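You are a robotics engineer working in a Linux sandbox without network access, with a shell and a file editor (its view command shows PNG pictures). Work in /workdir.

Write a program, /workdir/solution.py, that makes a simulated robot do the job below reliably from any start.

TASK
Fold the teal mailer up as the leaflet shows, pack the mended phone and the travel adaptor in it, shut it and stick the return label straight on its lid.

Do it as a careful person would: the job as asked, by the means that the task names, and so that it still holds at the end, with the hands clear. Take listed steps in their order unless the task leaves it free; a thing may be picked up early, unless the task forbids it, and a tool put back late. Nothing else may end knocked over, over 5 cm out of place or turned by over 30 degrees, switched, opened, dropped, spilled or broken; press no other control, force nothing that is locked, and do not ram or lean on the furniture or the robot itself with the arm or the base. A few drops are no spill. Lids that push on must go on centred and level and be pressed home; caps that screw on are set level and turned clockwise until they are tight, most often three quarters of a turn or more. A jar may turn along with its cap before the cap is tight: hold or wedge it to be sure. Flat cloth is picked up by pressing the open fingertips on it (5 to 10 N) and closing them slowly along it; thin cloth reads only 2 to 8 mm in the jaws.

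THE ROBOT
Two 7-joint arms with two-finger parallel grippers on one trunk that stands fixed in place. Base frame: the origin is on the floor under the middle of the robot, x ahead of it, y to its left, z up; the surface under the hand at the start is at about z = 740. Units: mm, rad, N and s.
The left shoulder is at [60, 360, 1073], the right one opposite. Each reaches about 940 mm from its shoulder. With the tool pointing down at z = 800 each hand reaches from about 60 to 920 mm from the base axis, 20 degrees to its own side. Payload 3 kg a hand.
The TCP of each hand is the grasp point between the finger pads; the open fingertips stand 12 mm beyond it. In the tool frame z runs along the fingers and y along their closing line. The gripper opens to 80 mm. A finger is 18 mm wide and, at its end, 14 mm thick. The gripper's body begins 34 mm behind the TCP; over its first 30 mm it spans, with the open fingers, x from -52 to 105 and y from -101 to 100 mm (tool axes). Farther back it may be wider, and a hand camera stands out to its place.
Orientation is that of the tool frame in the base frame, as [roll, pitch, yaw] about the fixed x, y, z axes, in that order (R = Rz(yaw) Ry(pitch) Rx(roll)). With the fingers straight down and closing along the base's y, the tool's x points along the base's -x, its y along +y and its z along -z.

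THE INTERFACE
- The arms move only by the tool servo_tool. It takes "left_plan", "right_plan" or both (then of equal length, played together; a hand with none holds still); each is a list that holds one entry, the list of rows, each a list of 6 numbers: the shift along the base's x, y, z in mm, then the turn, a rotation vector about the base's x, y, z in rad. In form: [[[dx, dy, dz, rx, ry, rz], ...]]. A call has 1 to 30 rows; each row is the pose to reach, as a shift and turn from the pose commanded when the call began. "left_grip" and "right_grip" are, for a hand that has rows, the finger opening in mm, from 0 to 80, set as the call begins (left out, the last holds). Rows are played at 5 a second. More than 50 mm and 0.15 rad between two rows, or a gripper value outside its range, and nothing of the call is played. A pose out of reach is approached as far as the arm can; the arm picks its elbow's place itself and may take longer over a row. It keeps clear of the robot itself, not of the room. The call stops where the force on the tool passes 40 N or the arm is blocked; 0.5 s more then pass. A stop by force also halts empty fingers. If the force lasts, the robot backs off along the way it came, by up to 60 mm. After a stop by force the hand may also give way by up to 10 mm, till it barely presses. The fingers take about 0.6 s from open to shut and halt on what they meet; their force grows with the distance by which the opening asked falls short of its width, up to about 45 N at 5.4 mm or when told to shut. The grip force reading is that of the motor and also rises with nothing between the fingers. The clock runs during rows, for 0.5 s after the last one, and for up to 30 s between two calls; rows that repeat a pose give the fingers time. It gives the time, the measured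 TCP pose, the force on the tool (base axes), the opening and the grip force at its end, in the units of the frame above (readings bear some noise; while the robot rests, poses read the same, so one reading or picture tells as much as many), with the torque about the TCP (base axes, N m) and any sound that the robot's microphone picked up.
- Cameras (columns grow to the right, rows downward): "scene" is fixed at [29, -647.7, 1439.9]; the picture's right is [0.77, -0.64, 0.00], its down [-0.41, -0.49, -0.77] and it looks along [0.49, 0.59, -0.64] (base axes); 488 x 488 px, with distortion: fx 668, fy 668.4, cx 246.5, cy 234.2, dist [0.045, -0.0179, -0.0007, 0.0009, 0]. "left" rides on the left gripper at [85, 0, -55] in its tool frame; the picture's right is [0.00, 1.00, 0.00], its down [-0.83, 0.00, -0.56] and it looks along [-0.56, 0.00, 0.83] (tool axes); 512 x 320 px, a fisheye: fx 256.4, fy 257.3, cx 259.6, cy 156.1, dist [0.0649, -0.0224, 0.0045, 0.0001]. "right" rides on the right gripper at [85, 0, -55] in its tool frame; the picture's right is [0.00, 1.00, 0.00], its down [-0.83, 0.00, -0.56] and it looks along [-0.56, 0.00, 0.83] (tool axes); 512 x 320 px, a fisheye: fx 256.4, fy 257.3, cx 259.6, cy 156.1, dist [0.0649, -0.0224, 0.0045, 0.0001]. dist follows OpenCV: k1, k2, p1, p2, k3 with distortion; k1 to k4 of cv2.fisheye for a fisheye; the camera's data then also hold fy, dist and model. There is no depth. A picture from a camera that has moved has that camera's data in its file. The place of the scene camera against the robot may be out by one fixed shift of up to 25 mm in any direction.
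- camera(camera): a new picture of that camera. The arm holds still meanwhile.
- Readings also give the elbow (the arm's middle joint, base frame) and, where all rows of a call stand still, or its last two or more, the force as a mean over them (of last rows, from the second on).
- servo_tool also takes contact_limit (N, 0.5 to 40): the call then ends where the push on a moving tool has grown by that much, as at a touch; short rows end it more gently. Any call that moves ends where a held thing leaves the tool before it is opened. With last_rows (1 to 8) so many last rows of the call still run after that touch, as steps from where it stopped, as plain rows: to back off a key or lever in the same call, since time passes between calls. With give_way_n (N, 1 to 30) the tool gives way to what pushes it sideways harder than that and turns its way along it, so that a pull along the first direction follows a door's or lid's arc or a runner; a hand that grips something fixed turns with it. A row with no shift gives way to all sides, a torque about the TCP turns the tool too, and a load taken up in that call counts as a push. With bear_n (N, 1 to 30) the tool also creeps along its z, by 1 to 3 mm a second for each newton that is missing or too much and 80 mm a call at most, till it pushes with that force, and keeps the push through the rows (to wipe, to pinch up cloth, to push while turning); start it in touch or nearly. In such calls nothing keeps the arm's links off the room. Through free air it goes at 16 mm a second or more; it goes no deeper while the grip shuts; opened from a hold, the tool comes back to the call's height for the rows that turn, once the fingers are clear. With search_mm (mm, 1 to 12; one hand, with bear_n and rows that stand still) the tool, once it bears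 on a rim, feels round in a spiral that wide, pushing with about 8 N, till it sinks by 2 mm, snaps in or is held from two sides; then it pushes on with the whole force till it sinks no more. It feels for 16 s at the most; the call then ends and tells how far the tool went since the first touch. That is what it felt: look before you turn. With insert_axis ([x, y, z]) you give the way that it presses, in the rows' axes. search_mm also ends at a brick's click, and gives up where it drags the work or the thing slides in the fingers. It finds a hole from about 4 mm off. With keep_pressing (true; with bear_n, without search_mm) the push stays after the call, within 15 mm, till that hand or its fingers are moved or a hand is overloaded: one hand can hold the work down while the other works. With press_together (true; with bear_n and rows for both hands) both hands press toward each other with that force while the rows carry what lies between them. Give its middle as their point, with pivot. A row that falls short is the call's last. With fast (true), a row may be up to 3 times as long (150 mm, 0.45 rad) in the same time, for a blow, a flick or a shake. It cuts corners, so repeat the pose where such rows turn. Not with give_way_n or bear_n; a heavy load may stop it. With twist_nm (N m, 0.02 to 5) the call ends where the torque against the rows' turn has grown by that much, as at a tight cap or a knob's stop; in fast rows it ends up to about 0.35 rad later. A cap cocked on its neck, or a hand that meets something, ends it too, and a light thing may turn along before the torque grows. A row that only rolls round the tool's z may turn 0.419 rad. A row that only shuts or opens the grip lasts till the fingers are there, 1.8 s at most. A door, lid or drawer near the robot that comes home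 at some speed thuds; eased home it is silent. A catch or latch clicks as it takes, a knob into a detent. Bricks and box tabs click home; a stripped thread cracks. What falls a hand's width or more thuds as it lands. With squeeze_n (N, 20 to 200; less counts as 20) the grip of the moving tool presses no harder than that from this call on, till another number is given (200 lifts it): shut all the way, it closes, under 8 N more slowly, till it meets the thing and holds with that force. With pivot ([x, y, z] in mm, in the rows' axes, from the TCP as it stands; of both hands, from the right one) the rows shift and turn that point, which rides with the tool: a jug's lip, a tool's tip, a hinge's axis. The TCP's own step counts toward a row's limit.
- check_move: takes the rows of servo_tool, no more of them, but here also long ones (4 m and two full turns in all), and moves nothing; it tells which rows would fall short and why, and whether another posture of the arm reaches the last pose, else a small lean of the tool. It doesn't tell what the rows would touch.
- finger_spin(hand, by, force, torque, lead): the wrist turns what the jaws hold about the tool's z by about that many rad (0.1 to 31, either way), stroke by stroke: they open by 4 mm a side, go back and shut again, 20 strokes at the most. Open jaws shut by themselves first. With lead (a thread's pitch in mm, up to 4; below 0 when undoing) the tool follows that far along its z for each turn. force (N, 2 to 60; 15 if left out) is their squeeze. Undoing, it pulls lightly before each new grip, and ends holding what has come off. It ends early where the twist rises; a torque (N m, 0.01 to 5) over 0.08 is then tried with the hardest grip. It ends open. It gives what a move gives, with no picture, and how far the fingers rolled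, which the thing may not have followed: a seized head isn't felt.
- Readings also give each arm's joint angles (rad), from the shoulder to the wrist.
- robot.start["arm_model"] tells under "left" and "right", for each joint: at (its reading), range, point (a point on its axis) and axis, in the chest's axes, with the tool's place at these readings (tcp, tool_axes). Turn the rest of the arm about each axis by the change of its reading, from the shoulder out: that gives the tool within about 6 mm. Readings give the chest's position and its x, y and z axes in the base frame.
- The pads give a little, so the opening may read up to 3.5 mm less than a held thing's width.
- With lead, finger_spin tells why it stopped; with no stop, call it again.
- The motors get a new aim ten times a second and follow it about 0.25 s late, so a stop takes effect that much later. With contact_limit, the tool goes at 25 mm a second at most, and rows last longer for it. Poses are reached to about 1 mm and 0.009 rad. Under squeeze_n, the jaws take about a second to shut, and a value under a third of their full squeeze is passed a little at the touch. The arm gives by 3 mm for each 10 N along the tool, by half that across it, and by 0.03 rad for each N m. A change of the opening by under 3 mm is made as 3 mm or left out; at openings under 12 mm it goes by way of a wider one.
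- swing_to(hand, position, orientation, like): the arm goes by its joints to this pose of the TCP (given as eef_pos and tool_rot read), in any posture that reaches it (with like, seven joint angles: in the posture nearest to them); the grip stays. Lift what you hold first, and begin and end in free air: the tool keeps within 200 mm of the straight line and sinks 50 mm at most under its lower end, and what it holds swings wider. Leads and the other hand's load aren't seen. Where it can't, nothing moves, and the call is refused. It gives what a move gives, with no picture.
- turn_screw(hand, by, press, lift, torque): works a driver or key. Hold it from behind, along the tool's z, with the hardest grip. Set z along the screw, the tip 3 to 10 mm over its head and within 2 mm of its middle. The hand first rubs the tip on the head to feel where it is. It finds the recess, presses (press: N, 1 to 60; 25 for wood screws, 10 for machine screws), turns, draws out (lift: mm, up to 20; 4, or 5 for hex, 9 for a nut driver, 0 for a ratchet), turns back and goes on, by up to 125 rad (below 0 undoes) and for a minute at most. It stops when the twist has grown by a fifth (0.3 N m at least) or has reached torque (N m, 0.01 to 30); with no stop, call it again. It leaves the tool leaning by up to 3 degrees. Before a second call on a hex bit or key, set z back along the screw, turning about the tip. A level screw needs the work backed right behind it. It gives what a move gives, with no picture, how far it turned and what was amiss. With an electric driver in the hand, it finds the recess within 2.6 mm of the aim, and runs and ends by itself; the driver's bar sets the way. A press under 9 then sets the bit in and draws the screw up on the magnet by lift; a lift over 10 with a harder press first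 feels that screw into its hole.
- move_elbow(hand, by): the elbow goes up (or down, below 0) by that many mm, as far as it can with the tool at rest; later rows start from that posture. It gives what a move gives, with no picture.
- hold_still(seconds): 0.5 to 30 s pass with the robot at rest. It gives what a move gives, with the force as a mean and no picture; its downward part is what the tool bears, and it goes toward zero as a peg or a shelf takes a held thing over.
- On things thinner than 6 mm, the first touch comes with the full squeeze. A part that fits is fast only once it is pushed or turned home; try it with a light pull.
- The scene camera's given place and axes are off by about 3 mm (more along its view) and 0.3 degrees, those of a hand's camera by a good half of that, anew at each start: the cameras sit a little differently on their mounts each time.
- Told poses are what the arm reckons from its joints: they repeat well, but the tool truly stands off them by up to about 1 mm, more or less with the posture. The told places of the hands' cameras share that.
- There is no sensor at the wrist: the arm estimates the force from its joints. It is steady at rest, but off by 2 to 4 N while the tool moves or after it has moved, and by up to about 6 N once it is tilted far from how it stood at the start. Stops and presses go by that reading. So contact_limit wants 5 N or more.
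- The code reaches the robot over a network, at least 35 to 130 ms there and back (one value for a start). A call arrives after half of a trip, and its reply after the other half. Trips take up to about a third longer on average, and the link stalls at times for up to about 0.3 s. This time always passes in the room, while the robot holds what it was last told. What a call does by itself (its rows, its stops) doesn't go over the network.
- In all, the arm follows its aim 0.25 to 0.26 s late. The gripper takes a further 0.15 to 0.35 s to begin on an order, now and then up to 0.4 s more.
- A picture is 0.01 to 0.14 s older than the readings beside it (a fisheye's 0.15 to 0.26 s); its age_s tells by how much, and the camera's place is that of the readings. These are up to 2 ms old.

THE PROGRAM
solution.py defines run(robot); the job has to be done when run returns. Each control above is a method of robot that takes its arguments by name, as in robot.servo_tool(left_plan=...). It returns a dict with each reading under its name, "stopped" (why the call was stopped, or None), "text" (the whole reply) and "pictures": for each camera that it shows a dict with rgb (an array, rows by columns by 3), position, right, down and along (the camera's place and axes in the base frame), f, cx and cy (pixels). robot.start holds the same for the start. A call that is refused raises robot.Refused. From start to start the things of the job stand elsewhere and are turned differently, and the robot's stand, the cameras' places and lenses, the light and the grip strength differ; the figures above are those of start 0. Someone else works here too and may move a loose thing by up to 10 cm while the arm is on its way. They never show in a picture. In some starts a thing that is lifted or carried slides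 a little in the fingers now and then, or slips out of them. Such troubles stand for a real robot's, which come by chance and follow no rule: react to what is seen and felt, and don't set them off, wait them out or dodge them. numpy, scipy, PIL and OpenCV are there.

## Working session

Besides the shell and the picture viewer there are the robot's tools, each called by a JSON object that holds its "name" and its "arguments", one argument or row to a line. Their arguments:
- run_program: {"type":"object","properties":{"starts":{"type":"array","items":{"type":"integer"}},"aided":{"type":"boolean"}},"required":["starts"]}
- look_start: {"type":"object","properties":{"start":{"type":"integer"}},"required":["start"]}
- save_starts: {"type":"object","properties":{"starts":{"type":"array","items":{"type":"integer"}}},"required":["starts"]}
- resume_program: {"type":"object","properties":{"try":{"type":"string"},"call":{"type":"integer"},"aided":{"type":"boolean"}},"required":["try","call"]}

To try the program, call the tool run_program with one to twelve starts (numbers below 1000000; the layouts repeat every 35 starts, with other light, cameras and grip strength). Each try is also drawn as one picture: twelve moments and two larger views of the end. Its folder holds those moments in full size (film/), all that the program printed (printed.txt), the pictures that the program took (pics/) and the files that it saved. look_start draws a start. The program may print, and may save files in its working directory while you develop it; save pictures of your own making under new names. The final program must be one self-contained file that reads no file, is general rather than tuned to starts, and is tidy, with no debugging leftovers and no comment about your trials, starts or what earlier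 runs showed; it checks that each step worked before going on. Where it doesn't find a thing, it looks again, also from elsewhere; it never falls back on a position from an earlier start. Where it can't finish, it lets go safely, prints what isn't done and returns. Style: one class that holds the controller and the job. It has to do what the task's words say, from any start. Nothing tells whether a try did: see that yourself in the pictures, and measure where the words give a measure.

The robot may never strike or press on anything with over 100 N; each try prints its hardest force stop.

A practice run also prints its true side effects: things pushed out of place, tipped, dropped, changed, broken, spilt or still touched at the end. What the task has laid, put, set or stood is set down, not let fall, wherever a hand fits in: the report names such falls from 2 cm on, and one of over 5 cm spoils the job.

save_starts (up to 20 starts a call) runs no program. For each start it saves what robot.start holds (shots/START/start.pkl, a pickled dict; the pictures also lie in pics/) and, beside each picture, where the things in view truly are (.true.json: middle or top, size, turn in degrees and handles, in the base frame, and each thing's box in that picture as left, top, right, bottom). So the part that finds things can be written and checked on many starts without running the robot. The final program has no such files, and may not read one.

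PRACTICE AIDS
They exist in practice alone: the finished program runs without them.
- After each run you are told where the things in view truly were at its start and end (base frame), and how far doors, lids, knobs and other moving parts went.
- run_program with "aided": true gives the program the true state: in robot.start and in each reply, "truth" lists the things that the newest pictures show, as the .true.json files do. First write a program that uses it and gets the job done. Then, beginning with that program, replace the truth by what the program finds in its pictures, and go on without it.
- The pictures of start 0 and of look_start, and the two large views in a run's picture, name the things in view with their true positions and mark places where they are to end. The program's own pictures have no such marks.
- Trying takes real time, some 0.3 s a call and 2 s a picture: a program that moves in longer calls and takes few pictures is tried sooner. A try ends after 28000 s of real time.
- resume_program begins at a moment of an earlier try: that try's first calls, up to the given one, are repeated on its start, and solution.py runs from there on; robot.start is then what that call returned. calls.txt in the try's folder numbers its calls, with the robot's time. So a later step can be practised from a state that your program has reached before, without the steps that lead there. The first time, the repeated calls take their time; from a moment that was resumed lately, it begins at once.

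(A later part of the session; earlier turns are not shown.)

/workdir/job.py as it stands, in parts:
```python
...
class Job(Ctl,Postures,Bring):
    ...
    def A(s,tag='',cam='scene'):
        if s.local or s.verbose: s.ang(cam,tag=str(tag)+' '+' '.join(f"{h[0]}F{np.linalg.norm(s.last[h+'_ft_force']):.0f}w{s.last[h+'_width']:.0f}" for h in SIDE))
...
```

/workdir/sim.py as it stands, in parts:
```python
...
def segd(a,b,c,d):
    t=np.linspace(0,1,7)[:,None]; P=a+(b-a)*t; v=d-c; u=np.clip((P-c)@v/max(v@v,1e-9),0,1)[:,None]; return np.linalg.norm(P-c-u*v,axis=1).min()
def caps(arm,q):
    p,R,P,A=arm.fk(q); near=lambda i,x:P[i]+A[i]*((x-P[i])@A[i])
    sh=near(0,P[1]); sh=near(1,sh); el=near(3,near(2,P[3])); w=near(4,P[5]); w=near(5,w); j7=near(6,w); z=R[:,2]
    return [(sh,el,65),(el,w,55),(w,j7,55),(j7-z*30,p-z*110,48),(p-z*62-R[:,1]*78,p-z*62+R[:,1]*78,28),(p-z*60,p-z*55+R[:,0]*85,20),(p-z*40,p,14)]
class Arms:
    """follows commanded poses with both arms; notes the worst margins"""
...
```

```bash
cd /workdir && ls && cat mk.py && cat ctl.py && cat arms.py
```

```text
arms.py
bring.py
ctl.py
devlib.py
e1.py
e2.py
e3.py
e4.py
e5.py
fitc.py
jl.py
job.py
kin.py
lib0.py
loc.py
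mk.py
mom.py
mont.py
off.py
pics
runs
shots
sim.py
solution.py
start0
t1.py
t2.py
t3.py
truth.py
v
vis.py
"""python3 mk.py first last [run]  : builds solution.py for stages first..last (state from that run's folder)"""
import sys,glob,pickle,base64
first,last=sys.argv[1:3]; src=''.join(open(f).read() for f in('ctl.py','arms.py','bring.py','job.py')); state=None
if len(sys.argv)>3:
    d=glob.glob(f'runs/{int(sys.argv[3]):03d}_*')[0]; raw=open(f'{d}/{first}.pkl','rb').read(); state=base64.b64encode(raw).decode()
    print('resume',d.split('/')[1],'call',pickle.loads(raw)['n'])
open('solution.py','w').write(src+f'''
import pickle,base64,traceback
STATE={state!r}
def run(robot):
    b=Job(robot); b.verbose=True
    if STATE: b.__dict__.update(pickle.loads(base64.b64decode(STATE)))
    try:
        for k in range(STAGES.index({first!r}),len(STAGES)+1):
            name=STAGES[k] if k<len(STAGES) else 'end'
            pickle.dump({{n:v for n,v in b.__dict__.items() if n not in('r','last')}},open(name+'.pkl','wb'))
            if k>STAGES.index({last!r}): break
            print('==',name,b.n,round(b.last['clock'])); getattr(b,name)()
    except Halt as e: print('HALT',e,[l for l in traceback.format_exc().split('\\n') if 'line' in l][1][-30:]); b.st('left','right'); b.ang('scene')
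    finally: pickle.dump(LOG,open('log.pkl','wb'))
''')
import numpy as np, cv2, time
from scipy.spatial.transform import Rotation as Rot
np.set_printoptions(precision=1,suppress=True,linewidth=200)
D=np.pi/180
def V(*a): return np.array(a,float)
def at(x=0,y=0,z=0):
    T=np.eye(4); T[:3,3]=x,y,z; return T
def turn(v):
    T=np.eye(4); T[:3,:3]=Rot.from_rotvec(v).as_matrix(); return T
def rx(a): return turn([a*D,0,0])
def ry(a): return turn([0,a*D,0])
def rz(a): return turn([0,0,a*D])
inv=np.linalg.inv
DOWN=np.diag([-1.,1,-1,1])
def tool(cam,tilt=0): return rz(cam-180)@ry(tilt)@DOWN
def put(p,R,off=(0,0,12)): return at(*p)@R@at(*-V(*off))
def mirror(T,s): return np.diag([s,1,1,1.])@T@np.diag([1,s,1,1.])
def sind(a): return np.sin(a*D)
def cosd(a): return np.cos(a*D)
SH={'teal mailer ':'','front wall':'F','back wall':'B','left ':'l','right ':'r','front ear':'fe','back ear':'be','outer wall':'O','wall top':'T','inner wall':'I','lid wing':'W','tuck flap':'K','lid':'L'}
LOG=[]
class Halt(Exception): pass
class Ctl:
    def __init__(s,robot):
        s.r=robot; s.last=robot.start; s.n=0; s.cmd={h:s.pose(h) for h in('left','right')}; s.box=at(0,0,740); s.th={}; s.local=type(robot).__name__=='Sim'
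        s.model=robot.start.get('arm_model'); s.chest=at(*robot.start['chest position']); s.chest[:3,:3]=np.array(robot.start['chest axes']).T
        for t in robot.start.get('truth') or []: s.th[t['name']]=t
    def pose(s,h):
        T=at(*s.last[h+'_eef_pos']); T[:3,:3]=Rot.from_euler('xyz',s.last[h+'_tool_rot']).as_matrix(); return T
    def frame(s):
        m=s.th['teal mailer']; s.box=at(m['centre'][0],m['centre'][1],740)@rz(m['yaw'])
    def here(s,h): return inv(s.box)@s.cmd[h]
    def go(s,step=45,astep=8,grip={},hold=0,world=False,ease=True,**kw):
        T={h:kw.pop(h) for h in('left','right') if h in kw}
        T={h:[q if world else s.box@q for q in ([w] if isinstance(w,np.ndarray) else w)] for h,w in T.items()}
        for h in grip: T.setdefault(h,[s.cmd[h]])
        K=max(len(w) for w in T.values()); T={h:[s.cmd[h]]+w+[w[-1]]*(K-len(w)) for h,w in T.items()}
        d={h:[(b[:3,3]-a[:3,3],Rot.from_matrix(b[:3,:3]@a[:3,:3].T).as_rotvec()) for a,b in zip(w,w[1:])] for h,w in T.items()}
        cost=np.max([[max(np.linalg.norm(p)/step,np.linalg.norm(v)/D/astep,1e-6) for p,v in w] for w in d.values()],0); cum=np.r_[0,np.cumsum(cost)]
        tail=[0.12,0.3,0.6] if ease and np.linalg.norm([w[-1][0] for w in d.values()],axis=1).max()/cost[-1]>12 else []
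        left=np.r_[0,np.cumsum(tail)]; left=left[left<cum[-1]]; n=int(np.ceil(cum[-1]-left[-1]-1e-6)) or 1
        us=np.r_[np.linspace(0,cum[-1]-left[-1],n+1)[1:-1],cum[-1]-left[::-1]]; rows={h:[] for h in T}
        for u in us:
            k=min(np.searchsorted(cum,u,'right')-1,K-1); t=(u-cum[k])/cost[k]
            for h in T:
                Q=turn(d[h][k][1]*t)@T[h][k]; Q[:3,3]=T[h][k][:3,3]+d[h][k][0]*t; rows[h].append(Q)
        for h in T: rows[h]+=[rows[h][-1]]*hold
        N=len(us)+hold; i=0
        while i<N:
            m=min(N-i,20 if N-i>30 else 30); a={}
            rel=lambda h,Q:np.r_[Q[:3,3]-s.cmd[h][:3,3],Rot.from_matrix(Q[:3,:3]@s.cmd[h][:3,:3].T).as_rotvec()]
            while m>1 and max(np.linalg.norm(rel(h,Q)[3:]) for h in T for Q in rows[h][i:i+m])>2.9: m-=1
            for h in T:
                a[h+'_plan']=[[rel(h,Q).tolist() for Q in rows[h][i:i+m]]]
                if h in grip: a[h+'_grip']=grip[h]
            s.last=s.r.servo_tool(**a,**kw); s.n+=1; i+=m
            LOG.append((s.n,{h:rows[h][i-m:i] for h in T},{k:v for k,v in s.last.items() if k not in('pictures','truth','text')}))
            short='out of reach' in s.last['text']
            for h in T: s.cmd[h]=s.pose(h) if s.last['stopped'] or short or 'bear_n' in kw else rows[h][i-1]
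            ex=[l[:300] for l in s.last['text'].split('\n') if l and not l.startswith(('left_','right_','chest','clock','left joints allow','right joints allow','stops so'))]
            if ex: print('   #',s.n,ex)
            if short or s.last['stopped']:
                if short or 'contact_limit' not in kw: raise Halt(s.last['stopped'])
                break
        return s.last
    def swing(s,h,T,like):
        s.n+=1; s.last=s.r.swing_to(hand=h,position=T[:3,3].tolist(),orientation=Rot.from_matrix(T[:3,:3]).as_euler('xyz').tolist(),like=list(like)); s.cmd[h]=s.pose(h)
        LOG.append((s.n,{h:[]},{k:v for k,v in s.last.items() if k not in('pictures','truth','text')}))
        if s.last['stopped']: raise Halt(s.last['stopped'])
    def st(s,*hs,tag=''):
        R=s.box[:3,:3].T
        print(f'[{s.n}]',tag,*[x for h in hs for x in (h[0],'p',(inv(s.box)@s.pose(h))[:3,3],'e',R@(s.pose(h)-s.cmd[h])[:3,3],'F',R@s.last[h+'_ft_force'],'w',s.last[h+'_width'])])
    def ang(s,*cams,tag=''):
        seen={}
        for c in cams or ['scene']:
            s.n+=1
            for t in s.r.camera(camera=c).get('truth') or []: seen[t['name']]=t
        s.th.update(seen); o=[]
        for n,t in sorted(seen.items()):
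            if 'now' in t and abs(t['now'])>1.5:
                for a,b in SH.items(): n=n.replace(a,b)
                o.append(f"{n}={t['now']:.0f}")
        m=seen.get('teal mailer')
        if m: o+=['| base',str((inv(s.box)@np.r_[m['centre'],1])[:3]),f"yaw {m['yaw']:.1f} tilt {m['tilt']:.0f}"]
        if s.local: o+=['|',s.r.contacts()]; s.r.snap(tag)
        print(f'[{s.n}]',tag,' '.join(o))
SIDE={'left':-1,'right':1}; OTHER={'left':'right','right':'left'}
def between(a,b,t):
    T=turn(Rot.from_matrix(b[:3,:3]@a[:3,:3].T).as_rotvec()*t)@a; T[:3,3]=a[:3,3]+(b-a)[:3,3]*t; return T
def apart(a,b): return np.linalg.norm((a-b)[:3,3]),np.degrees(Rot.from_matrix(b[:3,:3]@a[:3,:3].T).magnitude())
class Postures:
    def links(s,h,Q):
        m=s.model[h]; T=np.tile(s.chest,(len(Q),1,1)); P=[]; A=[]; S=np.tile(np.eye(4),(len(Q),1,1))
        for q,q0,p,a in zip(Q.T,m['at'],np.array(m['point']),np.array(m['axis'])):
            P.append(T[:,:3,:3]@p+T[:,:3,3]); A.append(T[:,:3,:3]@a)
            S[:,:3,:3]=Rot.from_rotvec(np.outer(q-q0,a)).as_matrix(); S[:,:3,3]=p-S[:,:3,:3]@p; T=T@S
        return T[:,:3,:3]@m['tcp']+T[:,:3,3],T[:,:3,:3]@np.array(m['tool_axes']).T,np.stack(P,1),np.stack(A,1)
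    def track(s,h,Q,T,rounds):
        for i in range(rounds):
            p,R,P,A=s.links(h,Q); e=np.c_[(T[:3,3]-p)/400,Rot.from_matrix(T[:3,:3]@R.swapaxes(1,2)).as_rotvec()]
            J=np.concatenate([np.cross(A,p[:,None]-P)/400,A],2); d=(J@np.linalg.solve(J.swapaxes(1,2)@J+1e-3*np.eye(6),e[...,None]))[...,0]
            Q=Q+d*np.minimum(1,0.4/(np.abs(d).max(1,keepdims=True)+1e-9))
        return Q,np.linalg.norm(e,axis=1),P[:,3]
    def postures(s,h,path):
        low,high=np.array(s.model[h]['range']).T; now=np.array(s.last[h+'_joint angles']); rng=np.random.default_rng(0)
        Q=np.vstack([now,V(0.3,0.2,0.1,2.2,0,0.7,-0.7)+rng.normal(0,1,(150,7))*V(1,.6,1,.2,.9,.5,1.6)]); Q=s.track(h,Q,path[0],30)[0]
        Q=Q0=(Q-(low+high)/2+np.pi)%(2*np.pi)-np.pi+(low+high)/2; margin=np.full(len(Q),0.4); out=np.full(len(Q),330.)
        for a,b in zip(path[:1]+path,path):
            d,t=apart(a,b); n=int(max(d/40,t/8))+1
            for k in range(n):
                Q,miss,elbow=s.track(h,Q,between(a,b,(k+1)/n),3); room=np.minimum(Q-low-0.35*np.eye(7)[3],high-Q)
                margin=np.minimum(margin,room.min(1)-20*np.maximum(miss-0.005,0)); y=-SIDE[h]*elbow[:,1]
                out=np.min([out,y,880-y,elbow[:,2]-850],0)
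        score=margin+out/600-0.03*np.linalg.norm(Q0-now,axis=1); order=np.argsort(-score)
        s.note=f'{h} margin {margin[order[0]]:.2f} out {out[order[0]]:.0f} {np.round(Q0[order[0]],2).tolist()}'
        return Q0[order]
    def rise(s,h,z=950):
        if s.cmd[h][2,3]<z-1: s.move(h,at(0,0,z-s.cmd[h][2,3])@s.cmd[h],world=True)
    def reach(s,h,path,w=None,z=950):
        path=[s.box@T for T in path]; top=at(0,0,max(z-path[0][2,3],0))@path[0]; s.rise(h,z)
        s.swing(h,top,s.postures(h,[top]+path)[0]); print('   ',s.note); s.move(h,path[0],w,world=True)
```

```bash
cd /workdir && cat job.py && cat bring.py
```

```text
FRONT=at(0,-51.5,1.5)@rz(180)
FLAP=at(0,214.1,1.5)
def panel(C,x,a,r,cam,lean=0): return C@rx(a)@at(x,r,0)@rx(-90)@ry(lean)@tool(cam)
def chain(B,L): return at(0,51.5,1.5)@rx(B)@at(0,63,0)@rx(L)@at(0,99.6,0)
KX,PX=-40,25
class Job(Ctl,Postures,Bring):
    edge=380; wy=100; verbose=False
    def A(s,tag='',cam='scene'):
        if s.local or s.verbose: s.ang(cam,tag=str(tag)+' '+' '.join(f"{h[0]}F{np.linalg.norm(s.last[h+'_ft_force']):.0f}w{s.last[h+'_width']:.0f}" for h in SIDE))
    def move(s,h,T,w=None,**kw): return s.go(**{h:T},grip={} if w is None else {h:w},**kw)
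    def jaws(s,h,w,hold=3): return s.go(grip={h:w},hold=hold)
    def up(s,h,dz,w=None): s.move(h,at(0,0,dz)@s.here(h),w)
    def back(s,h,d,w=None): s.move(h,s.here(h)@at(0,0,-d),w)
    def home(s,h): s.reach(h,[inv(s.box)@at(540,-SIDE[h]*300+s.wy/2,980)@tool(180)])
    def sense(s,cam='scene'): s.ang(cam,tag='sense'); s.frame()
    def setup(s):
        s.edge,s.wy=397,68; s.frame(); P=lambda n:at(*s.th[n]['centre'][:2],740)@rz(s.th[n]['yaw'])
        s.things={'feeder':(P('return label')@at(0,39,0),V(60,72),True),'phone':(P('mended phone'),V(29,60),False),'adaptor':(P('travel adaptor'),V(21,23),False)}
        for k in range(4):
            if np.abs(s.box-at(s.edge+79,s.wy,740)@rz(-90)).max()>0.05: s.slide(*s.stroke()); s.A('slid')
        s.home('right')
    def hook(s,C,W,x,then):
        h='right'; G=lambda a,r=W-10:panel(C,x,a,r,180); R=G(45).copy(); R[:3,3]=0
        under=lambda u,z:put((C@V(x,u,z,1))[:3],R,(0,22,-10))
        s.reach(h,[under(W+45,60),under(W+45,-7),G(45),G(115)]+then,44); s.move(h,[under(W+45,-7),under(W+2,-7)],step=20); s.A('under')
        s.move(h,G(45),step=10); s.A('lifted'); s.jaws(h,0); s.A('shut')
        return G
    def pin(s,x,y,R,off=(-9,0,12),force=16,near=False):
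        h='left'; P=lambda z:put((x,y,z),R,off)
        if near: s.move(h,[at(0,0,14)@s.here(h),P(9)],step=20)
        else: s.reach(h,[P(9)],0)
        free=s.last[h+'_ft_force'][2]; s.move(h,P(-1.5),step=3); s.move(h,P(-1.5-np.clip((force-s.last[h+'_ft_force'][2]+free)/3,0,5)),step=1.5); s.A('pinned')
    def front(s):
        h='right'; s.pin(-70,10,tool(0,30)); G=s.hook(FRONT,62.5,-50,[]); s.home('left')
        s.move(h,[G(a) for a in range(49,125,5)],astep=6); s.A("bent"); s.move(h,[G(a) for a in range(120,79,-10)])
        d=at(0,50,0); s.move(h,d@G(80)); s.box=s.box@d
        s.move(h,[G(73),G(66)]); s.jaws(h,30); s.back(h,60); s.A('free'); s.home(h)
    def wall(s,side,a,r=44,lean=15): return mirror(panel(FRONT,65,a,r,0,lean),-side)
    def hold_front(s,h,side,lean=15,then=[]):
        G=s.wall(side,88,44,lean); out=at(0,-14,0)
        s.reach(h,[at(0,0,50)@out@G,G]+[T@G for T in then],66); s.move(h,[at(0,0,-4)@out@G],step=20); s.A('round')
        s.move(h,[at(0,0,-2)@out@G,at(0,0,-1)@G],0,step=5,hold=2); s.A('held')
    def drop_front(s,h):
        G=s.here(h); s.jaws(h,22,1); s.move(h,[at(0,-26,0)@G],step=8); s.jaws(h,50,1); s.move(h,at(0,-26,50)@G); s.sense()
    def turned(s,x,y,turn_by):
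        a=s.box@MID; goal=rz(turn_by)@s.box; goal[:2,3]=x,y; d=(goal@MID-a)[:3,3]
        return [inv(s.box)@at(*(a[:3,3]+d*t))@rz(turn_by*t)@at(*-a[:3,3])@s.box for t in np.linspace(0,1,13)]
    def carry(s,x,y,turn_by):
        h='left'; P=s.turned(x,y,turn_by+wrap(turn_by/2-turn_by-yaw_of(s.box))); s.hold_front(h,-1,0,P); G=at(0,0,1)@s.here(h)
        s.move(h,[p@G for p in P],astep=7); s.box=s.box@P[-1]; s.move(h,at(0,0,-1)@G); s.A('carried'); s.drop_front(h)
    def turn_lid_near(s): s.carry(s.edge+235,s.wy,180)
    def flap(s):
        d=at(0,100,0); s.pin(62,150,tool(180,30)); G=s.hook(FLAP,56,KX,[d@panel(chain(B,L),KX,K,46,180) for B,L,K in((0,0,55),(66,20,24),(26,-38,54),(90,-65,33),(146,-124,38))]); s.home('left')
        s.move('right',[G(a) for a in range(50,111,5)],astep=6); s.A('bent'); s.move('right',[G(a) for a in range(100,59,-10)])
        s.move('right',d@G(55),step=20); s.box=s.box@d; s.A('pulled')
    def tent(s):
        G=lambda B,slope,hand,push=0:at(0,-push,0)@panel(chain(B,slope-B),KX,hand-slope,46,180); h='right'
        s.pin(PX,-4,tool(90,30),force=22)
        s.move(h,[G(0,10,50),G(15,33,65),G(35,55,82)],step=20); s.A(35); s.move(h,[G(50,70,96),G(66,86,110)],step=20); s.A(66)
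        s.move(h,[G(50,62,90),G(36,40,72),G(28,22,55)],step=20); s.A('straight'); s.move(h,[G(24,8,42),G(24,-4,42),G(26,-12,42)],step=12); s.A('tent')
        for way in ([(36,-10,42,1),(50,0,44,2)],[(70,15,50,4),(90,25,58,6)],[(105,25,60,7),(120,25,60,8),(133,24,60,9),(146,22,60,10)]):
            s.move(h,[G(*w) for w in way],step=10); s.A(way[-1])
        s.move(h,[G(120,22,60,6),G(100,22,65,4),G(76,20,72,2)],step=15); s.jaws(h,30); s.back(h,60); s.home(h); s.up('left',130); s.A('free')
    def turn_front_near(s): s.carry(s.edge+130,s.wy,-180); s.home('left')
STAGES=['setup','front','turn_lid_near','flap','tent','turn_front_near']
def wrap(a): return (a+180)%360-180
def yaw_of(T): return np.degrees(np.arctan2(T[1,0],T[0,0]))
def along(points,step=15):
    P=np.array(points,float); return np.vstack([np.linspace(a,b,int(np.linalg.norm(b-a)/step)+2)[:-1] for a,b in zip(P,np.roll(P,-1,0))])
HALF=[(0,-114),(86,-114),(107,-112),(132,-100),(132,-53),(151.3,-53),(151.3,-48.5),(219.5,-45.5),(219.5,45.5),(151.3,48.5),(151.3,53),(132,53),(132,100),(107,112),(85,116),(100,126),(115,141),(130,160),(130,189),(78,206),(78,214),(71.5,214),(71.5,270),(0,270)]
OUTLINE=along(HALF+[(-x,y) for x,y in HALF[-2:0:-1]])
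HAND=np.vstack([along([(-28,-102),(28,-102),(28,102),(-28,102)],25),along([(28,-20),(107,-20),(107,20),(28,20)],25)])
MID=at(0,42,0)
def spread(T,P): return P@np.swapaxes(T[...,:2,:2],-1,-2)+T[...,None,:2,3]
def gap(P,T,half):
    q=np.abs((P-T[:2,3])@T[:2,:2])-half
    return np.linalg.norm(np.maximum(q,0),axis=-1)+np.minimum(q.max(-1),0)
def nook(x,y,cam,slack,z=0):
    hx,hy=(8.8,13) if cam%180==0 else (13,8.8)
    return put((x+np.sign(x)*(hx+slack),y+np.sign(y)*(hy+slack),z),tool(cam))
class Bring:
    def stroke(s):
        a=s.box@MID; goal=V(s.edge+121,s.wy); spot=goal+[65,0]; rest=wrap(-90-yaw_of(a)); here=a[:2,3]; best=None
        turns={rest if abs(rest)<100 else 0}|{d*k for d in(np.sign(rest),) for k in range(0,100,15) if k<abs(rest)}
        ends=[goal,spot,here,(here+spot)/2]+[spot+d for d in((-30,0),(25,0),(0,40),(-30,40))]
        cost=lambda t,e:abs(rest-t)+(0.1*np.linalg.norm(e-goal) if abs(rest-t)<1e-6 else 15+0.1*np.linalg.norm(e-spot))
        for t,e in sorted(((t,e) for t in turns for e in ends),key=lambda c:cost(*c)):
            if abs(t)+np.linalg.norm(e-here)<1e-6: continue
            P=np.array([at(*(e-here)*u)@a@rz(t*u)@inv(MID) for u in np.linspace(0,1,9)]); O=spread(P,OUTLINE)
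            if any((g:=gap(O,T,half).min(1)).min()<min(8,g[0]-1) for T,half,tall in s.things.values()): continue
            for side in(1,-1):
                for far in((-132,53),(-78,206)):
                    pair=sorted([(side*132,-53),(side*far[0],far[1])],key=lambda c:-(P[4]@V(*c,0,1))[1]); plan={}; tips=[]; worth=0
                    for h,c in zip(('left','right'),pair):
                        ways=[]
                        for cam in(0,90,180,270):
                            G=P@nook(*c,cam,6); p=G[:,:2,3]; az=(yaw_of(P[4])+cam)%360+V(-t,t)/2; d=np.linalg.norm(p-[60,-360*SIDE[h]],axis=1)
                            if np.abs(az-180-20*SIDE[h]).max()>100 or d.max()>790 or d.min()<340 or p[:,0].min()<s.edge: continue
                            if any(gap(spread(G,HAND) if tall else p,T,half).min()<(10 if tall else 26) for T,half,tall in s.things.values()): continue
                            ways.append((np.abs(az-180-10*SIDE[h]).max(),cam))
                        if ways: plan[h]=(*c,min(ways)[1]); tips.append(p)
                    if len(plan)==2 and (worth:=(tips[0]-tips[1])[:,1].min())>130 and (best is None or worth>best[0]): best=worth,plan,P
            if best: return best[1:]
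    def slide(s,plan,P):
        low={h:0 for h in plan}; G=lambda slack,z:{h:nook(*c,slack,z+low[h]) for h,c in plan.items()}
        s.go(**G(7,120),grip={'left':0,'right':0}); s.go(**G(7,8)); s.go(**G(7,-0.7),step=2.5)
        low={h:s.pose(h)[2,3]-752 for h in plan}; s.go(**G(7,1)); s.go(**G(1,1),step=4)
        s.go(**{h:[p@g for p in P] for h,g in G(1,1).items()},world=True,step=20,astep=6); s.box=P[-1]
        s.go(**{h:[G(5,2)[h],G(5,120)[h]] for h in plan})
```

```bash
cd /workdir && python3 mk.py flap turn_front_near 42
```

```text
resume 042_start33 call 53
```

{"name": "resume_program", "arguments": {
  "try": "042_start33",
  "call": 53,
  "aided": true
}}

```text
start 33: the program ran to its end; ended at 123 s after 31 calls; force stops 0; side effects: ret box is still touched; ret box flap is still touched; picture: runs/044_start33/film.png
truly, at the start (base frame, mm): teal mailer middle [545.0, 33.0, 741.0], turned -99.0 degrees; mended phone middle [655.0, 378.0, 748.0], turned 86.0 degrees; teal mailer inside top [549.0, 32.0, 743.0], turned -99.0 degrees; travel adaptor middle [496.0, 517.0, 751.0], turned 148.0 degrees; return label middle [546.0, -275.0, 815.0], turned -81.0 degrees; label feeder middle [596.0, -267.0, 777.0], turned -81.0 degrees; teal mailer right lid wing middle [692.0, -92.0, 741.0], turned to 0.0 degrees (shut 90.0, open 0.0); teal mailer right back ear middle [609.0, -86.0, 741.0], turned to 0.0 degrees (shut 90.0, open 0.0); teal mailer right wall top middle [521.0, -120.0, 741.0], turned to -0.0 degrees (shut 90.0, open 0.0); teal mailer right outer wall middle [526.0, -86.0, 741.0], turned to -0.0 degrees (shut 90.0, open 0.0); teal mailer right inner wall middle [516.0, -154.0, 741.0], turned to -0.0 degrees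 (shut 90.0, open 0.0); teal mailer lid middle [707.0, 7.0, 741.0], turned to -0.0 degrees (shut 90.0, open 0.0); teal mailer left inner wall middle [574.0, 219.0, 741.0], turned to -0.0 degrees (shut 90.0, open 0.0); teal mailer back wall middle [627.0, 20.0, 741.0], turned to -0.0 degrees (shut 90.0, open 0.0); teal mailer left wall top middle [569.0, 186.0, 741.0], turned to -0.0 degrees (shut 90.0, open 0.0); teal mailer tuck flap middle [784.0, -5.0, 741.0], turned to -0.0 degrees (shut 90.0, open 0.0)
truly, at the end (base frame, mm): teal mailer middle [533.0, 64.0, 741.0], turned 89.0 degrees; mended phone middle [655.0, 378.0, 748.0], turned 86.0 degrees; teal mailer inside top [529.0, 65.0, 743.0], turned 89.0 degrees; travel adaptor middle [496.0, 517.0, 751.0], turned 148.0 degrees; teal mailer tuck flap middle [382.0, 66.0, 897.0], turned to 34.2 degrees (shut 90.0, open 0.0); teal mailer front wall middle [602.0, 64.0, 767.0], turned to 55.2 degrees (shut 90.0, open 0.0); teal mailer back wall middle [459.0, 65.0, 764.0], turned to 44.3 degrees (shut 90.0, open 0.0); teal mailer right outer wall middle [535.0, 184.0, 742.0], turned to 0.4 degrees (shut 90.0, open 0.0); teal mailer lid middle [409.0, 66.0, 827.0], turned to 12.2 degrees (shut 90.0, open 0.0); teal mailer right front ear middle [603.0, 171.0, 766.0], turned to 1.1 degrees (shut 90.0, open 0.0); teal mailer right back ear middle [462.0, 173.0, 763.0], turned to 1.3 degrees (shut 90.0, open 0.0); teal mailer left lid wing middle [408.0, -34.0, 827.0], turned to 1.2 degrees (shut 90.0, open 0.0); teal mailer right wall top middle [535.0, 219.0, 742.0], turned to 0.1 degrees (shut 90.0, open 0.0); teal mailer left outer wall middle [532.0, -56.0, 742.0], turned to 0.0 degrees (shut 90.0, open 0.0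); teal mailer left front ear middle [600.0, -44.0, 766.0], turned to 1.0 degrees (shut 90.0, open 0.0); teal mailer left back ear middle [459.0, -42.0, 763.0], turned to 0.9 degrees (shut 90.0, open 0.0)
truly, parts that move: teal mailer right lid wing turns from 90 (shut) to 0 (open) degrees: 0 at the start, 0 to 1.9 on the way, 1.4 at the end; teal mailer right back ear turns from 90 (shut) to 0 (open) degrees: 0 at the start, 0 to 2.5 on the way, 1.3 at the end; teal mailer right wall top turns from 90 (shut) to 0 (open) degrees: -0 at the start, -0.1 to 0.1 on the way, 0.1 at the end; teal mailer right outer wall turns from 90 (shut) to 0 (open) degrees: -0 at the start, -0 to 2.4 on the way, 0.4 at the end; teal mailer right inner wall turns from 90 (shut) to 0 (open) degrees: -0 at the start, -0.1 to -0 on the way, -0.1 at the end; teal mailer lid turns from 90 (shut) to 0 (open) degrees: -0 at the start, -2.2 to 12.2 on the way, 12.2 at the end; teal mailer left inner wall turns from 90 (shut) to 0 (open) degrees: -0 at the start, -0 to -0 on the way, 0 at the end; teal mailer back wall turns from 90 (shut) to 0 (open) degrees: -0 at the start, -0.1 to 44.3 on the way, 44.3 at the end
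== flap 53 79
    left margin 0.40 out 325 [-0.05, -0.07, 0.47, 2.53, 0.92, 0.65, 1.25]
[59] pinned lF15w0 rF0w30 | base [-0. -1.  2.] yaw 90.0 tilt 0
    right margin 0.40 out 224 [-0.55, 0.5, 1.71, 2.55, -1.59, 1.15, 0.67]
[63] under lF15w0 rF4w44 | base [-0. -1.  2.] yaw 90.0 tilt 0
[65] lifted lF19w0 rF4w44 rbe=2 rW=2 rO=2 K=17 | base [ 1. -1.  5.] yaw 91.0 tilt 2
[67] shut lF16w0 rF3w3 K=43 | base [ 1. -3.  2.] yaw 91.0 tilt 0
    left margin 0.40 out 330 [-0.04, -0.07, 0.1, 2.41, 0.01, 0.8, 0.05]
[72] bent lF2w0 rF9w3 K=110 | base [-3.  0.  2.] yaw 90.0 tilt 0
[75] pulled lF1w0 rF4w3 L=-2 K=57 | base [-6. -3.  2.] yaw 89.0 tilt 0
== tent 75 112
    left margin 0.40 out 330 [-0.17, 0.49, 0.69, 1.82, -0.05, 1.4, 0.55]
[80] pinned lF23w0 rF4w3 F=55 L=-2 K=57 | base [-5. -3.  1.] yaw 89.0 tilt 0
[82] 35 lF19w0 rF5w3 B=38 F=55 L=11 K=34 | base [-6. -5.  1.] yaw 89.0 tilt 0
   # 83 ['right hand out of reach, approached as far as the arm can: row 2 (row 2: the arm would meet the other arm; short by 9.0 mm and 0.035 rad)']
HALT None olution.py", line 224, in tent
[83]  l p [24.9 -4.5 17.8] e [-0.1 -2.3  7.4] F [ 2.6  2.4 19.3] w 0.0 r p [-40.8 146.2 178.1] e [0. 0. 0.] F [-4.1  4.6  2.2] w 2.9
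[84]  B=44 F=55 L=12 K=34 | base [-6. -5.  1.] yaw 89.0 tilt 0
```

```bash
cd /workdir && ls runs/044_start33 runs/044_start33/film && cat jl.py && python3 jl.py 44 76 84; cat kin.py
```

```text
runs/044_start33:
calls.txt
film
film.png
flap.pkl
log.pkl
pics
printed.txt
solution.py
tent.pkl

runs/044_start33/film:
00_78s.png
01_79s.png
02_88s.png
03_93s.png
04_95s.png
05_99s.png
06_105s.png
07_112s.png
08_119s.png
09_119s.png
10_123s.png
11_123s.png
import sys,glob,pickle,numpy as np
np.set_printoptions(precision=2,suppress=True,linewidth=200)
L=pickle.load(open(glob.glob(f'runs/{int(sys.argv[1]):03d}_*')[0]+'/log.pkl','rb')); a,b=(int(x) for x in (sys.argv[2:4] or (0,9999)))
for n,rows,r in L:
    if a<=n<=b:
        for h in rows: print(n,h[0],len(rows[h]),np.round(r[h+'_eef_pos']).astype(int),np.array(r[h+'_joint angles']),round(r['clock']))
76 l 0 [530  95 950] [-0.15  0.48  0.67  1.82 -0.03  1.4   0.54] 114
77 l 7 [530  95 764] [-0.04  0.81  0.53  1.82 -0.19  1.08  0.57] 116
78 l 4 [530  95 758] [-0.04  0.83  0.52  1.82 -0.19  1.07  0.57] 118
79 l 3 [530  95 758] [-0.04  0.83  0.52  1.82 -0.19  1.08  0.57] 119
81 r 10 [360  29 905] [-0.52  0.74  1.46  2.38 -1.14  0.96  0.15] 122
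83 r 8 [382  29 918] [-0.53  0.81  1.46  2.29 -1.01  1.03 -0.  ] 123
class Arm:
    def __init__(s,start,h):
        m=start['arm_model'][h]; s.h=h; c=np.array(start['chest position']); A=np.array(start['chest axes']).T
        s.q0=np.array(m['at']); s.lo,s.hi=np.array(m['range']).T
        s.pt=np.array(m['point'])@A.T+c; ax=np.array(m['axis'])@A.T; s.ax=ax/np.linalg.norm(ax,axis=1)[:,None]
        s.tcp=A@np.array(m['tcp'])+c; s.R0=Rot.from_matrix(A@np.array(m['tool_axes']).T).as_matrix()
        s.K=[np.array([[0,-a[2],a[1]],[a[2],0,-a[0]],[-a[1],a[0],0]]) for a in s.ax]; s.K2=[k@k for k in s.K]
    def fk(s,q):
        R=np.eye(3); t=np.zeros(3); P=np.empty((7,3)); A=np.empty((7,3)); d=q-s.q0; sn=np.sin(d); cs=1-np.cos(d)
        for i in range(7):
            P[i]=R@s.pt[i]+t; A[i]=R@s.ax[i]
            R=R@(np.eye(3)+sn[i]*s.K[i]+cs[i]*s.K2[i]); t=P[i]-R@s.pt[i]
        return R@s.tcp+t,R@s.R0,P,A
    def ik(s,p,R,q,n=60,bias=0.0,ref=None):
        q=np.array(q,float); mid=(s.lo+s.hi)/2 if ref is None else ref; span=(s.hi-s.lo)/2
        for i in range(n):
            p1,R1,P,A=s.fk(q); E=R@R1.T
            w=np.array([E[2,1]-E[1,2],E[0,2]-E[2,0],E[1,0]-E[0,1]])/2; sn=np.linalg.norm(w); an=np.arctan2(sn,(np.trace(E)-1)/2)
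            e=np.r_[(p-p1)/400,w*an/max(sn,1e-9)]; er=np.linalg.norm(e)
            if er<1e-3 and (bias==0 or i>=n-10): break
            J=np.vstack([np.cross(A,p1-P).T/400,A.T]); Ji=J.T@np.linalg.inv(J@J.T+2e-3*np.eye(6))
            dq=Ji@e
            if bias and i<n-10:
                u=(q-mid)/span; dq+=(np.eye(7)-Ji@J)@(-bias*(0.3*u+u**5))
            q=np.clip(q+dq*min(1,0.4/np.abs(dq).max()),s.lo+0.02,s.hi-0.02)
        return q,er
    def margin(s,q): return np.minimum(q-s.lo,s.hi-q).min()
    def sols(s,p,R,n=24,seed=0):
        rng=np.random.default_rng(seed); out=[]
        for k in range(n):
            q=s.q0+rng.normal(0,1,7)*np.array([.6,.4,.6,.3,1.2,.6,1.8])
            q,er=s.ik(p,R,np.clip(q,s.lo,s.hi),n=70,bias=0.5)
            if er<2e-3 and all(np.abs(q-o).max()>0.5 for o in out): out.append(q)
        return sorted(out,key=lambda q:-s.margin(q))
```

View /workdir/runs/044_start33/film.png

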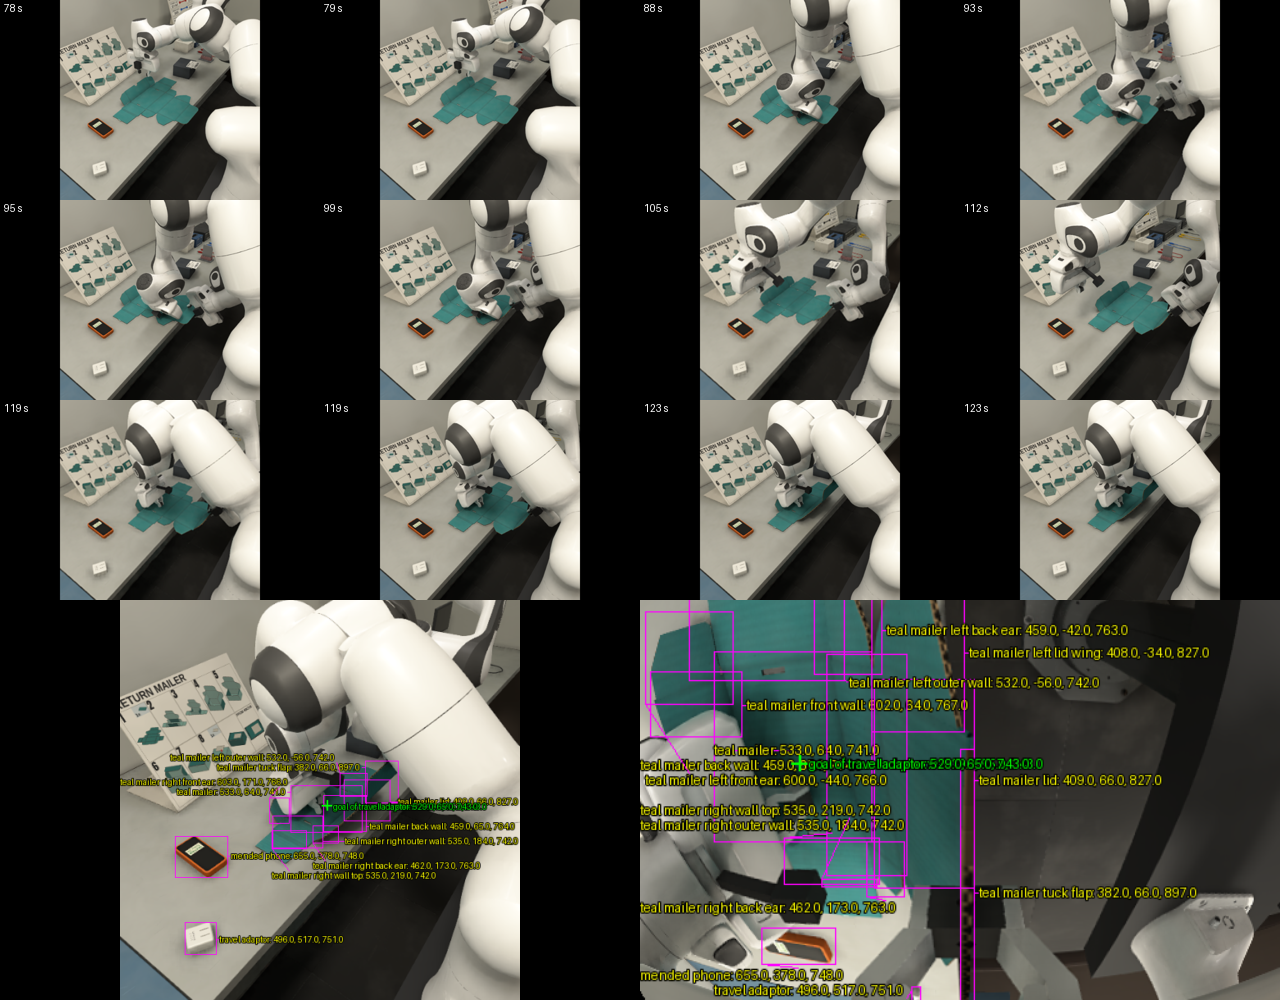

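```bash
cd /workdir && cat > g1.py <<'E'
import sys,glob,pickle
from sim import *
np.set_printoptions(precision=1,suppress=True,linewidth=200)
st=pickle.load(open('shots/33/start.pkl','rb')); A=Arms(st)
L=pickle.load(open(glob.glob(f'runs/{int(sys.argv[1]):03d}_*')[0]+'/log.pkl','rb'))
for n,rows,r in L:
    if n>=int(sys.argv[2]):
        C={h:caps(A.a[h],np.array(r[h+'_joint angles'])) for h in A.a}
        g=sorted((round(segd(a,b,c,d)-rr-t),'UFWLPCT'[i]+'UFWLPCT'[j]) for i,(a,b,rr) in enumerate(C['left']) for j,(c,d,t) in enumerate(C['right']))
        print(n,g[:4],'lel',np.array(r['left_elbow']),'rel',np.array(r['right_elbow']),'lw',C['left'][1][1],'rw',C['right'][1][1])
E
python3 g1.py 44 79; python3 -c "
import pickle,numpy as np
np.set_printoptions(precision=2,suppress=True,linewidth=200)
s=pickle.load(open('/workdir/shots/33/start.pkl','rb'))
m=s['arm_model']['left']
for k,v in m.items(): print(k,np.array(v))
"
```

```text
79 [(134, 'CP'), (183, 'CT'), (197, 'PP'), (200, 'CC')] lel [ 343.   328.9 1233.9] rel [ 299.9 -277.9 1279. ] lw [569.7 141.8 973.6] rw [228.9 -21.  990.5]
81 [(97, 'FP'), (97, 'WP'), (107, 'CP'), (118, 'CT')] lel [ 343.   328.9 1233.9] rel [ 291.2 -397.1 1301.1] lw [570.4 140.8 974.6] rw [ 345.   -57.3 1111.7]
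83 [(74, 'FP'), (74, 'WP'), (102, 'CP'), (104, 'FL')] lel [ 343.1  329.  1233. ] rel [ 303.9 -409.1 1284.1] lw [570.4 140.8 974.6] rw [ 379.6  -57.8 1125.4]
at [-0.01 -0.24  0.07  2.34  0.02  1.05  0.05]
range [[-2.86  2.86]
 [-1.73  1.73]
 [-2.86  2.86]
 [ 0.1   3.04]
 [-2.86  2.86]
 [-0.58  3.12]
 [-3.65  2.08]]
point [[ 60.  360.    0. ]
 [ 60.  360.    0. ]
 [-16.2 359.6 306.7]
 [ 63.7 354.1 326.5]
 [436.7 332.4 205.6]
 [436.7 332.4 205.6]
 [524.6 327.6  98.6]]
axis [[ 0.    0.   -1.  ]
 [-0.01  1.    0.  ]
 [ 0.24  0.   -0.97]
 [ 0.06  1.    0.02]
 [-0.86  0.05  0.5 ]
 [ 0.05  1.    0.  ]
 [ 0.    0.    1.  ]]
slides [False False False False False False False]
tcp [524.6 327.6  -1.4]
tool_axes [[-1. -0.  0.]
 [-0.  1.  0.]
 [ 0.  0. -1.]]
```

```bash
cd /workdir && python3 - <<'E'
from PIL import Image
ims=[Image.open(f'runs/044_start33/film/{n}').convert('RGB') for n in('06_105s.png','03_93s.png','11_123s.png')]
print(ims[0].size)
W=sum(i.size[0] for i in ims); o=Image.new('RGB',(W,ims[0].size[1])); x=0
for i in ims: o.paste(i,(x,0)); x+=i.size[0]
o.save('v/a.png')
E
python3 - <<'E'
import pickle,numpy as np
np.set_printoptions(precision=2,suppress=True,linewidth=200)
s=pickle.load(open('/workdir/shots/33/start.pkl','rb'))
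m=s['arm_model']['right']
for k in('at','range','axis'): print(k,np.array(m[k]).tolist())
print({k:s['pictures']['scene'][k] for k in('position','along')})
E
```

```text
(640, 400)
at [0.28588, 0.28815, 0.07924, 1.7291, -0.02496, 1.12539, 0.37298]
range [[-2.86234, 2.86234], [-1.72788, 1.72788], [-2.86234, 2.86234], [0.10472, 3.03687], [-2.86234, 2.86234], [-0.57596, 3.12414], [-3.64774, 2.07694]]
axis [[0.0, 0.0, 1.0], [-0.282, 0.9594, 0.0], [0.2726, 0.0801, 0.9588], [-0.3539, 0.935, 0.0225], [0.8405, 0.3285, -0.4308], [-0.3641, 0.9314, -0.0001], [0.0002, 0.0, -1.0]]
{'position': array([  60.4,  738.6, 1394.9]), 'along': array([ 0.46, -0.66, -0.6 ])}
```

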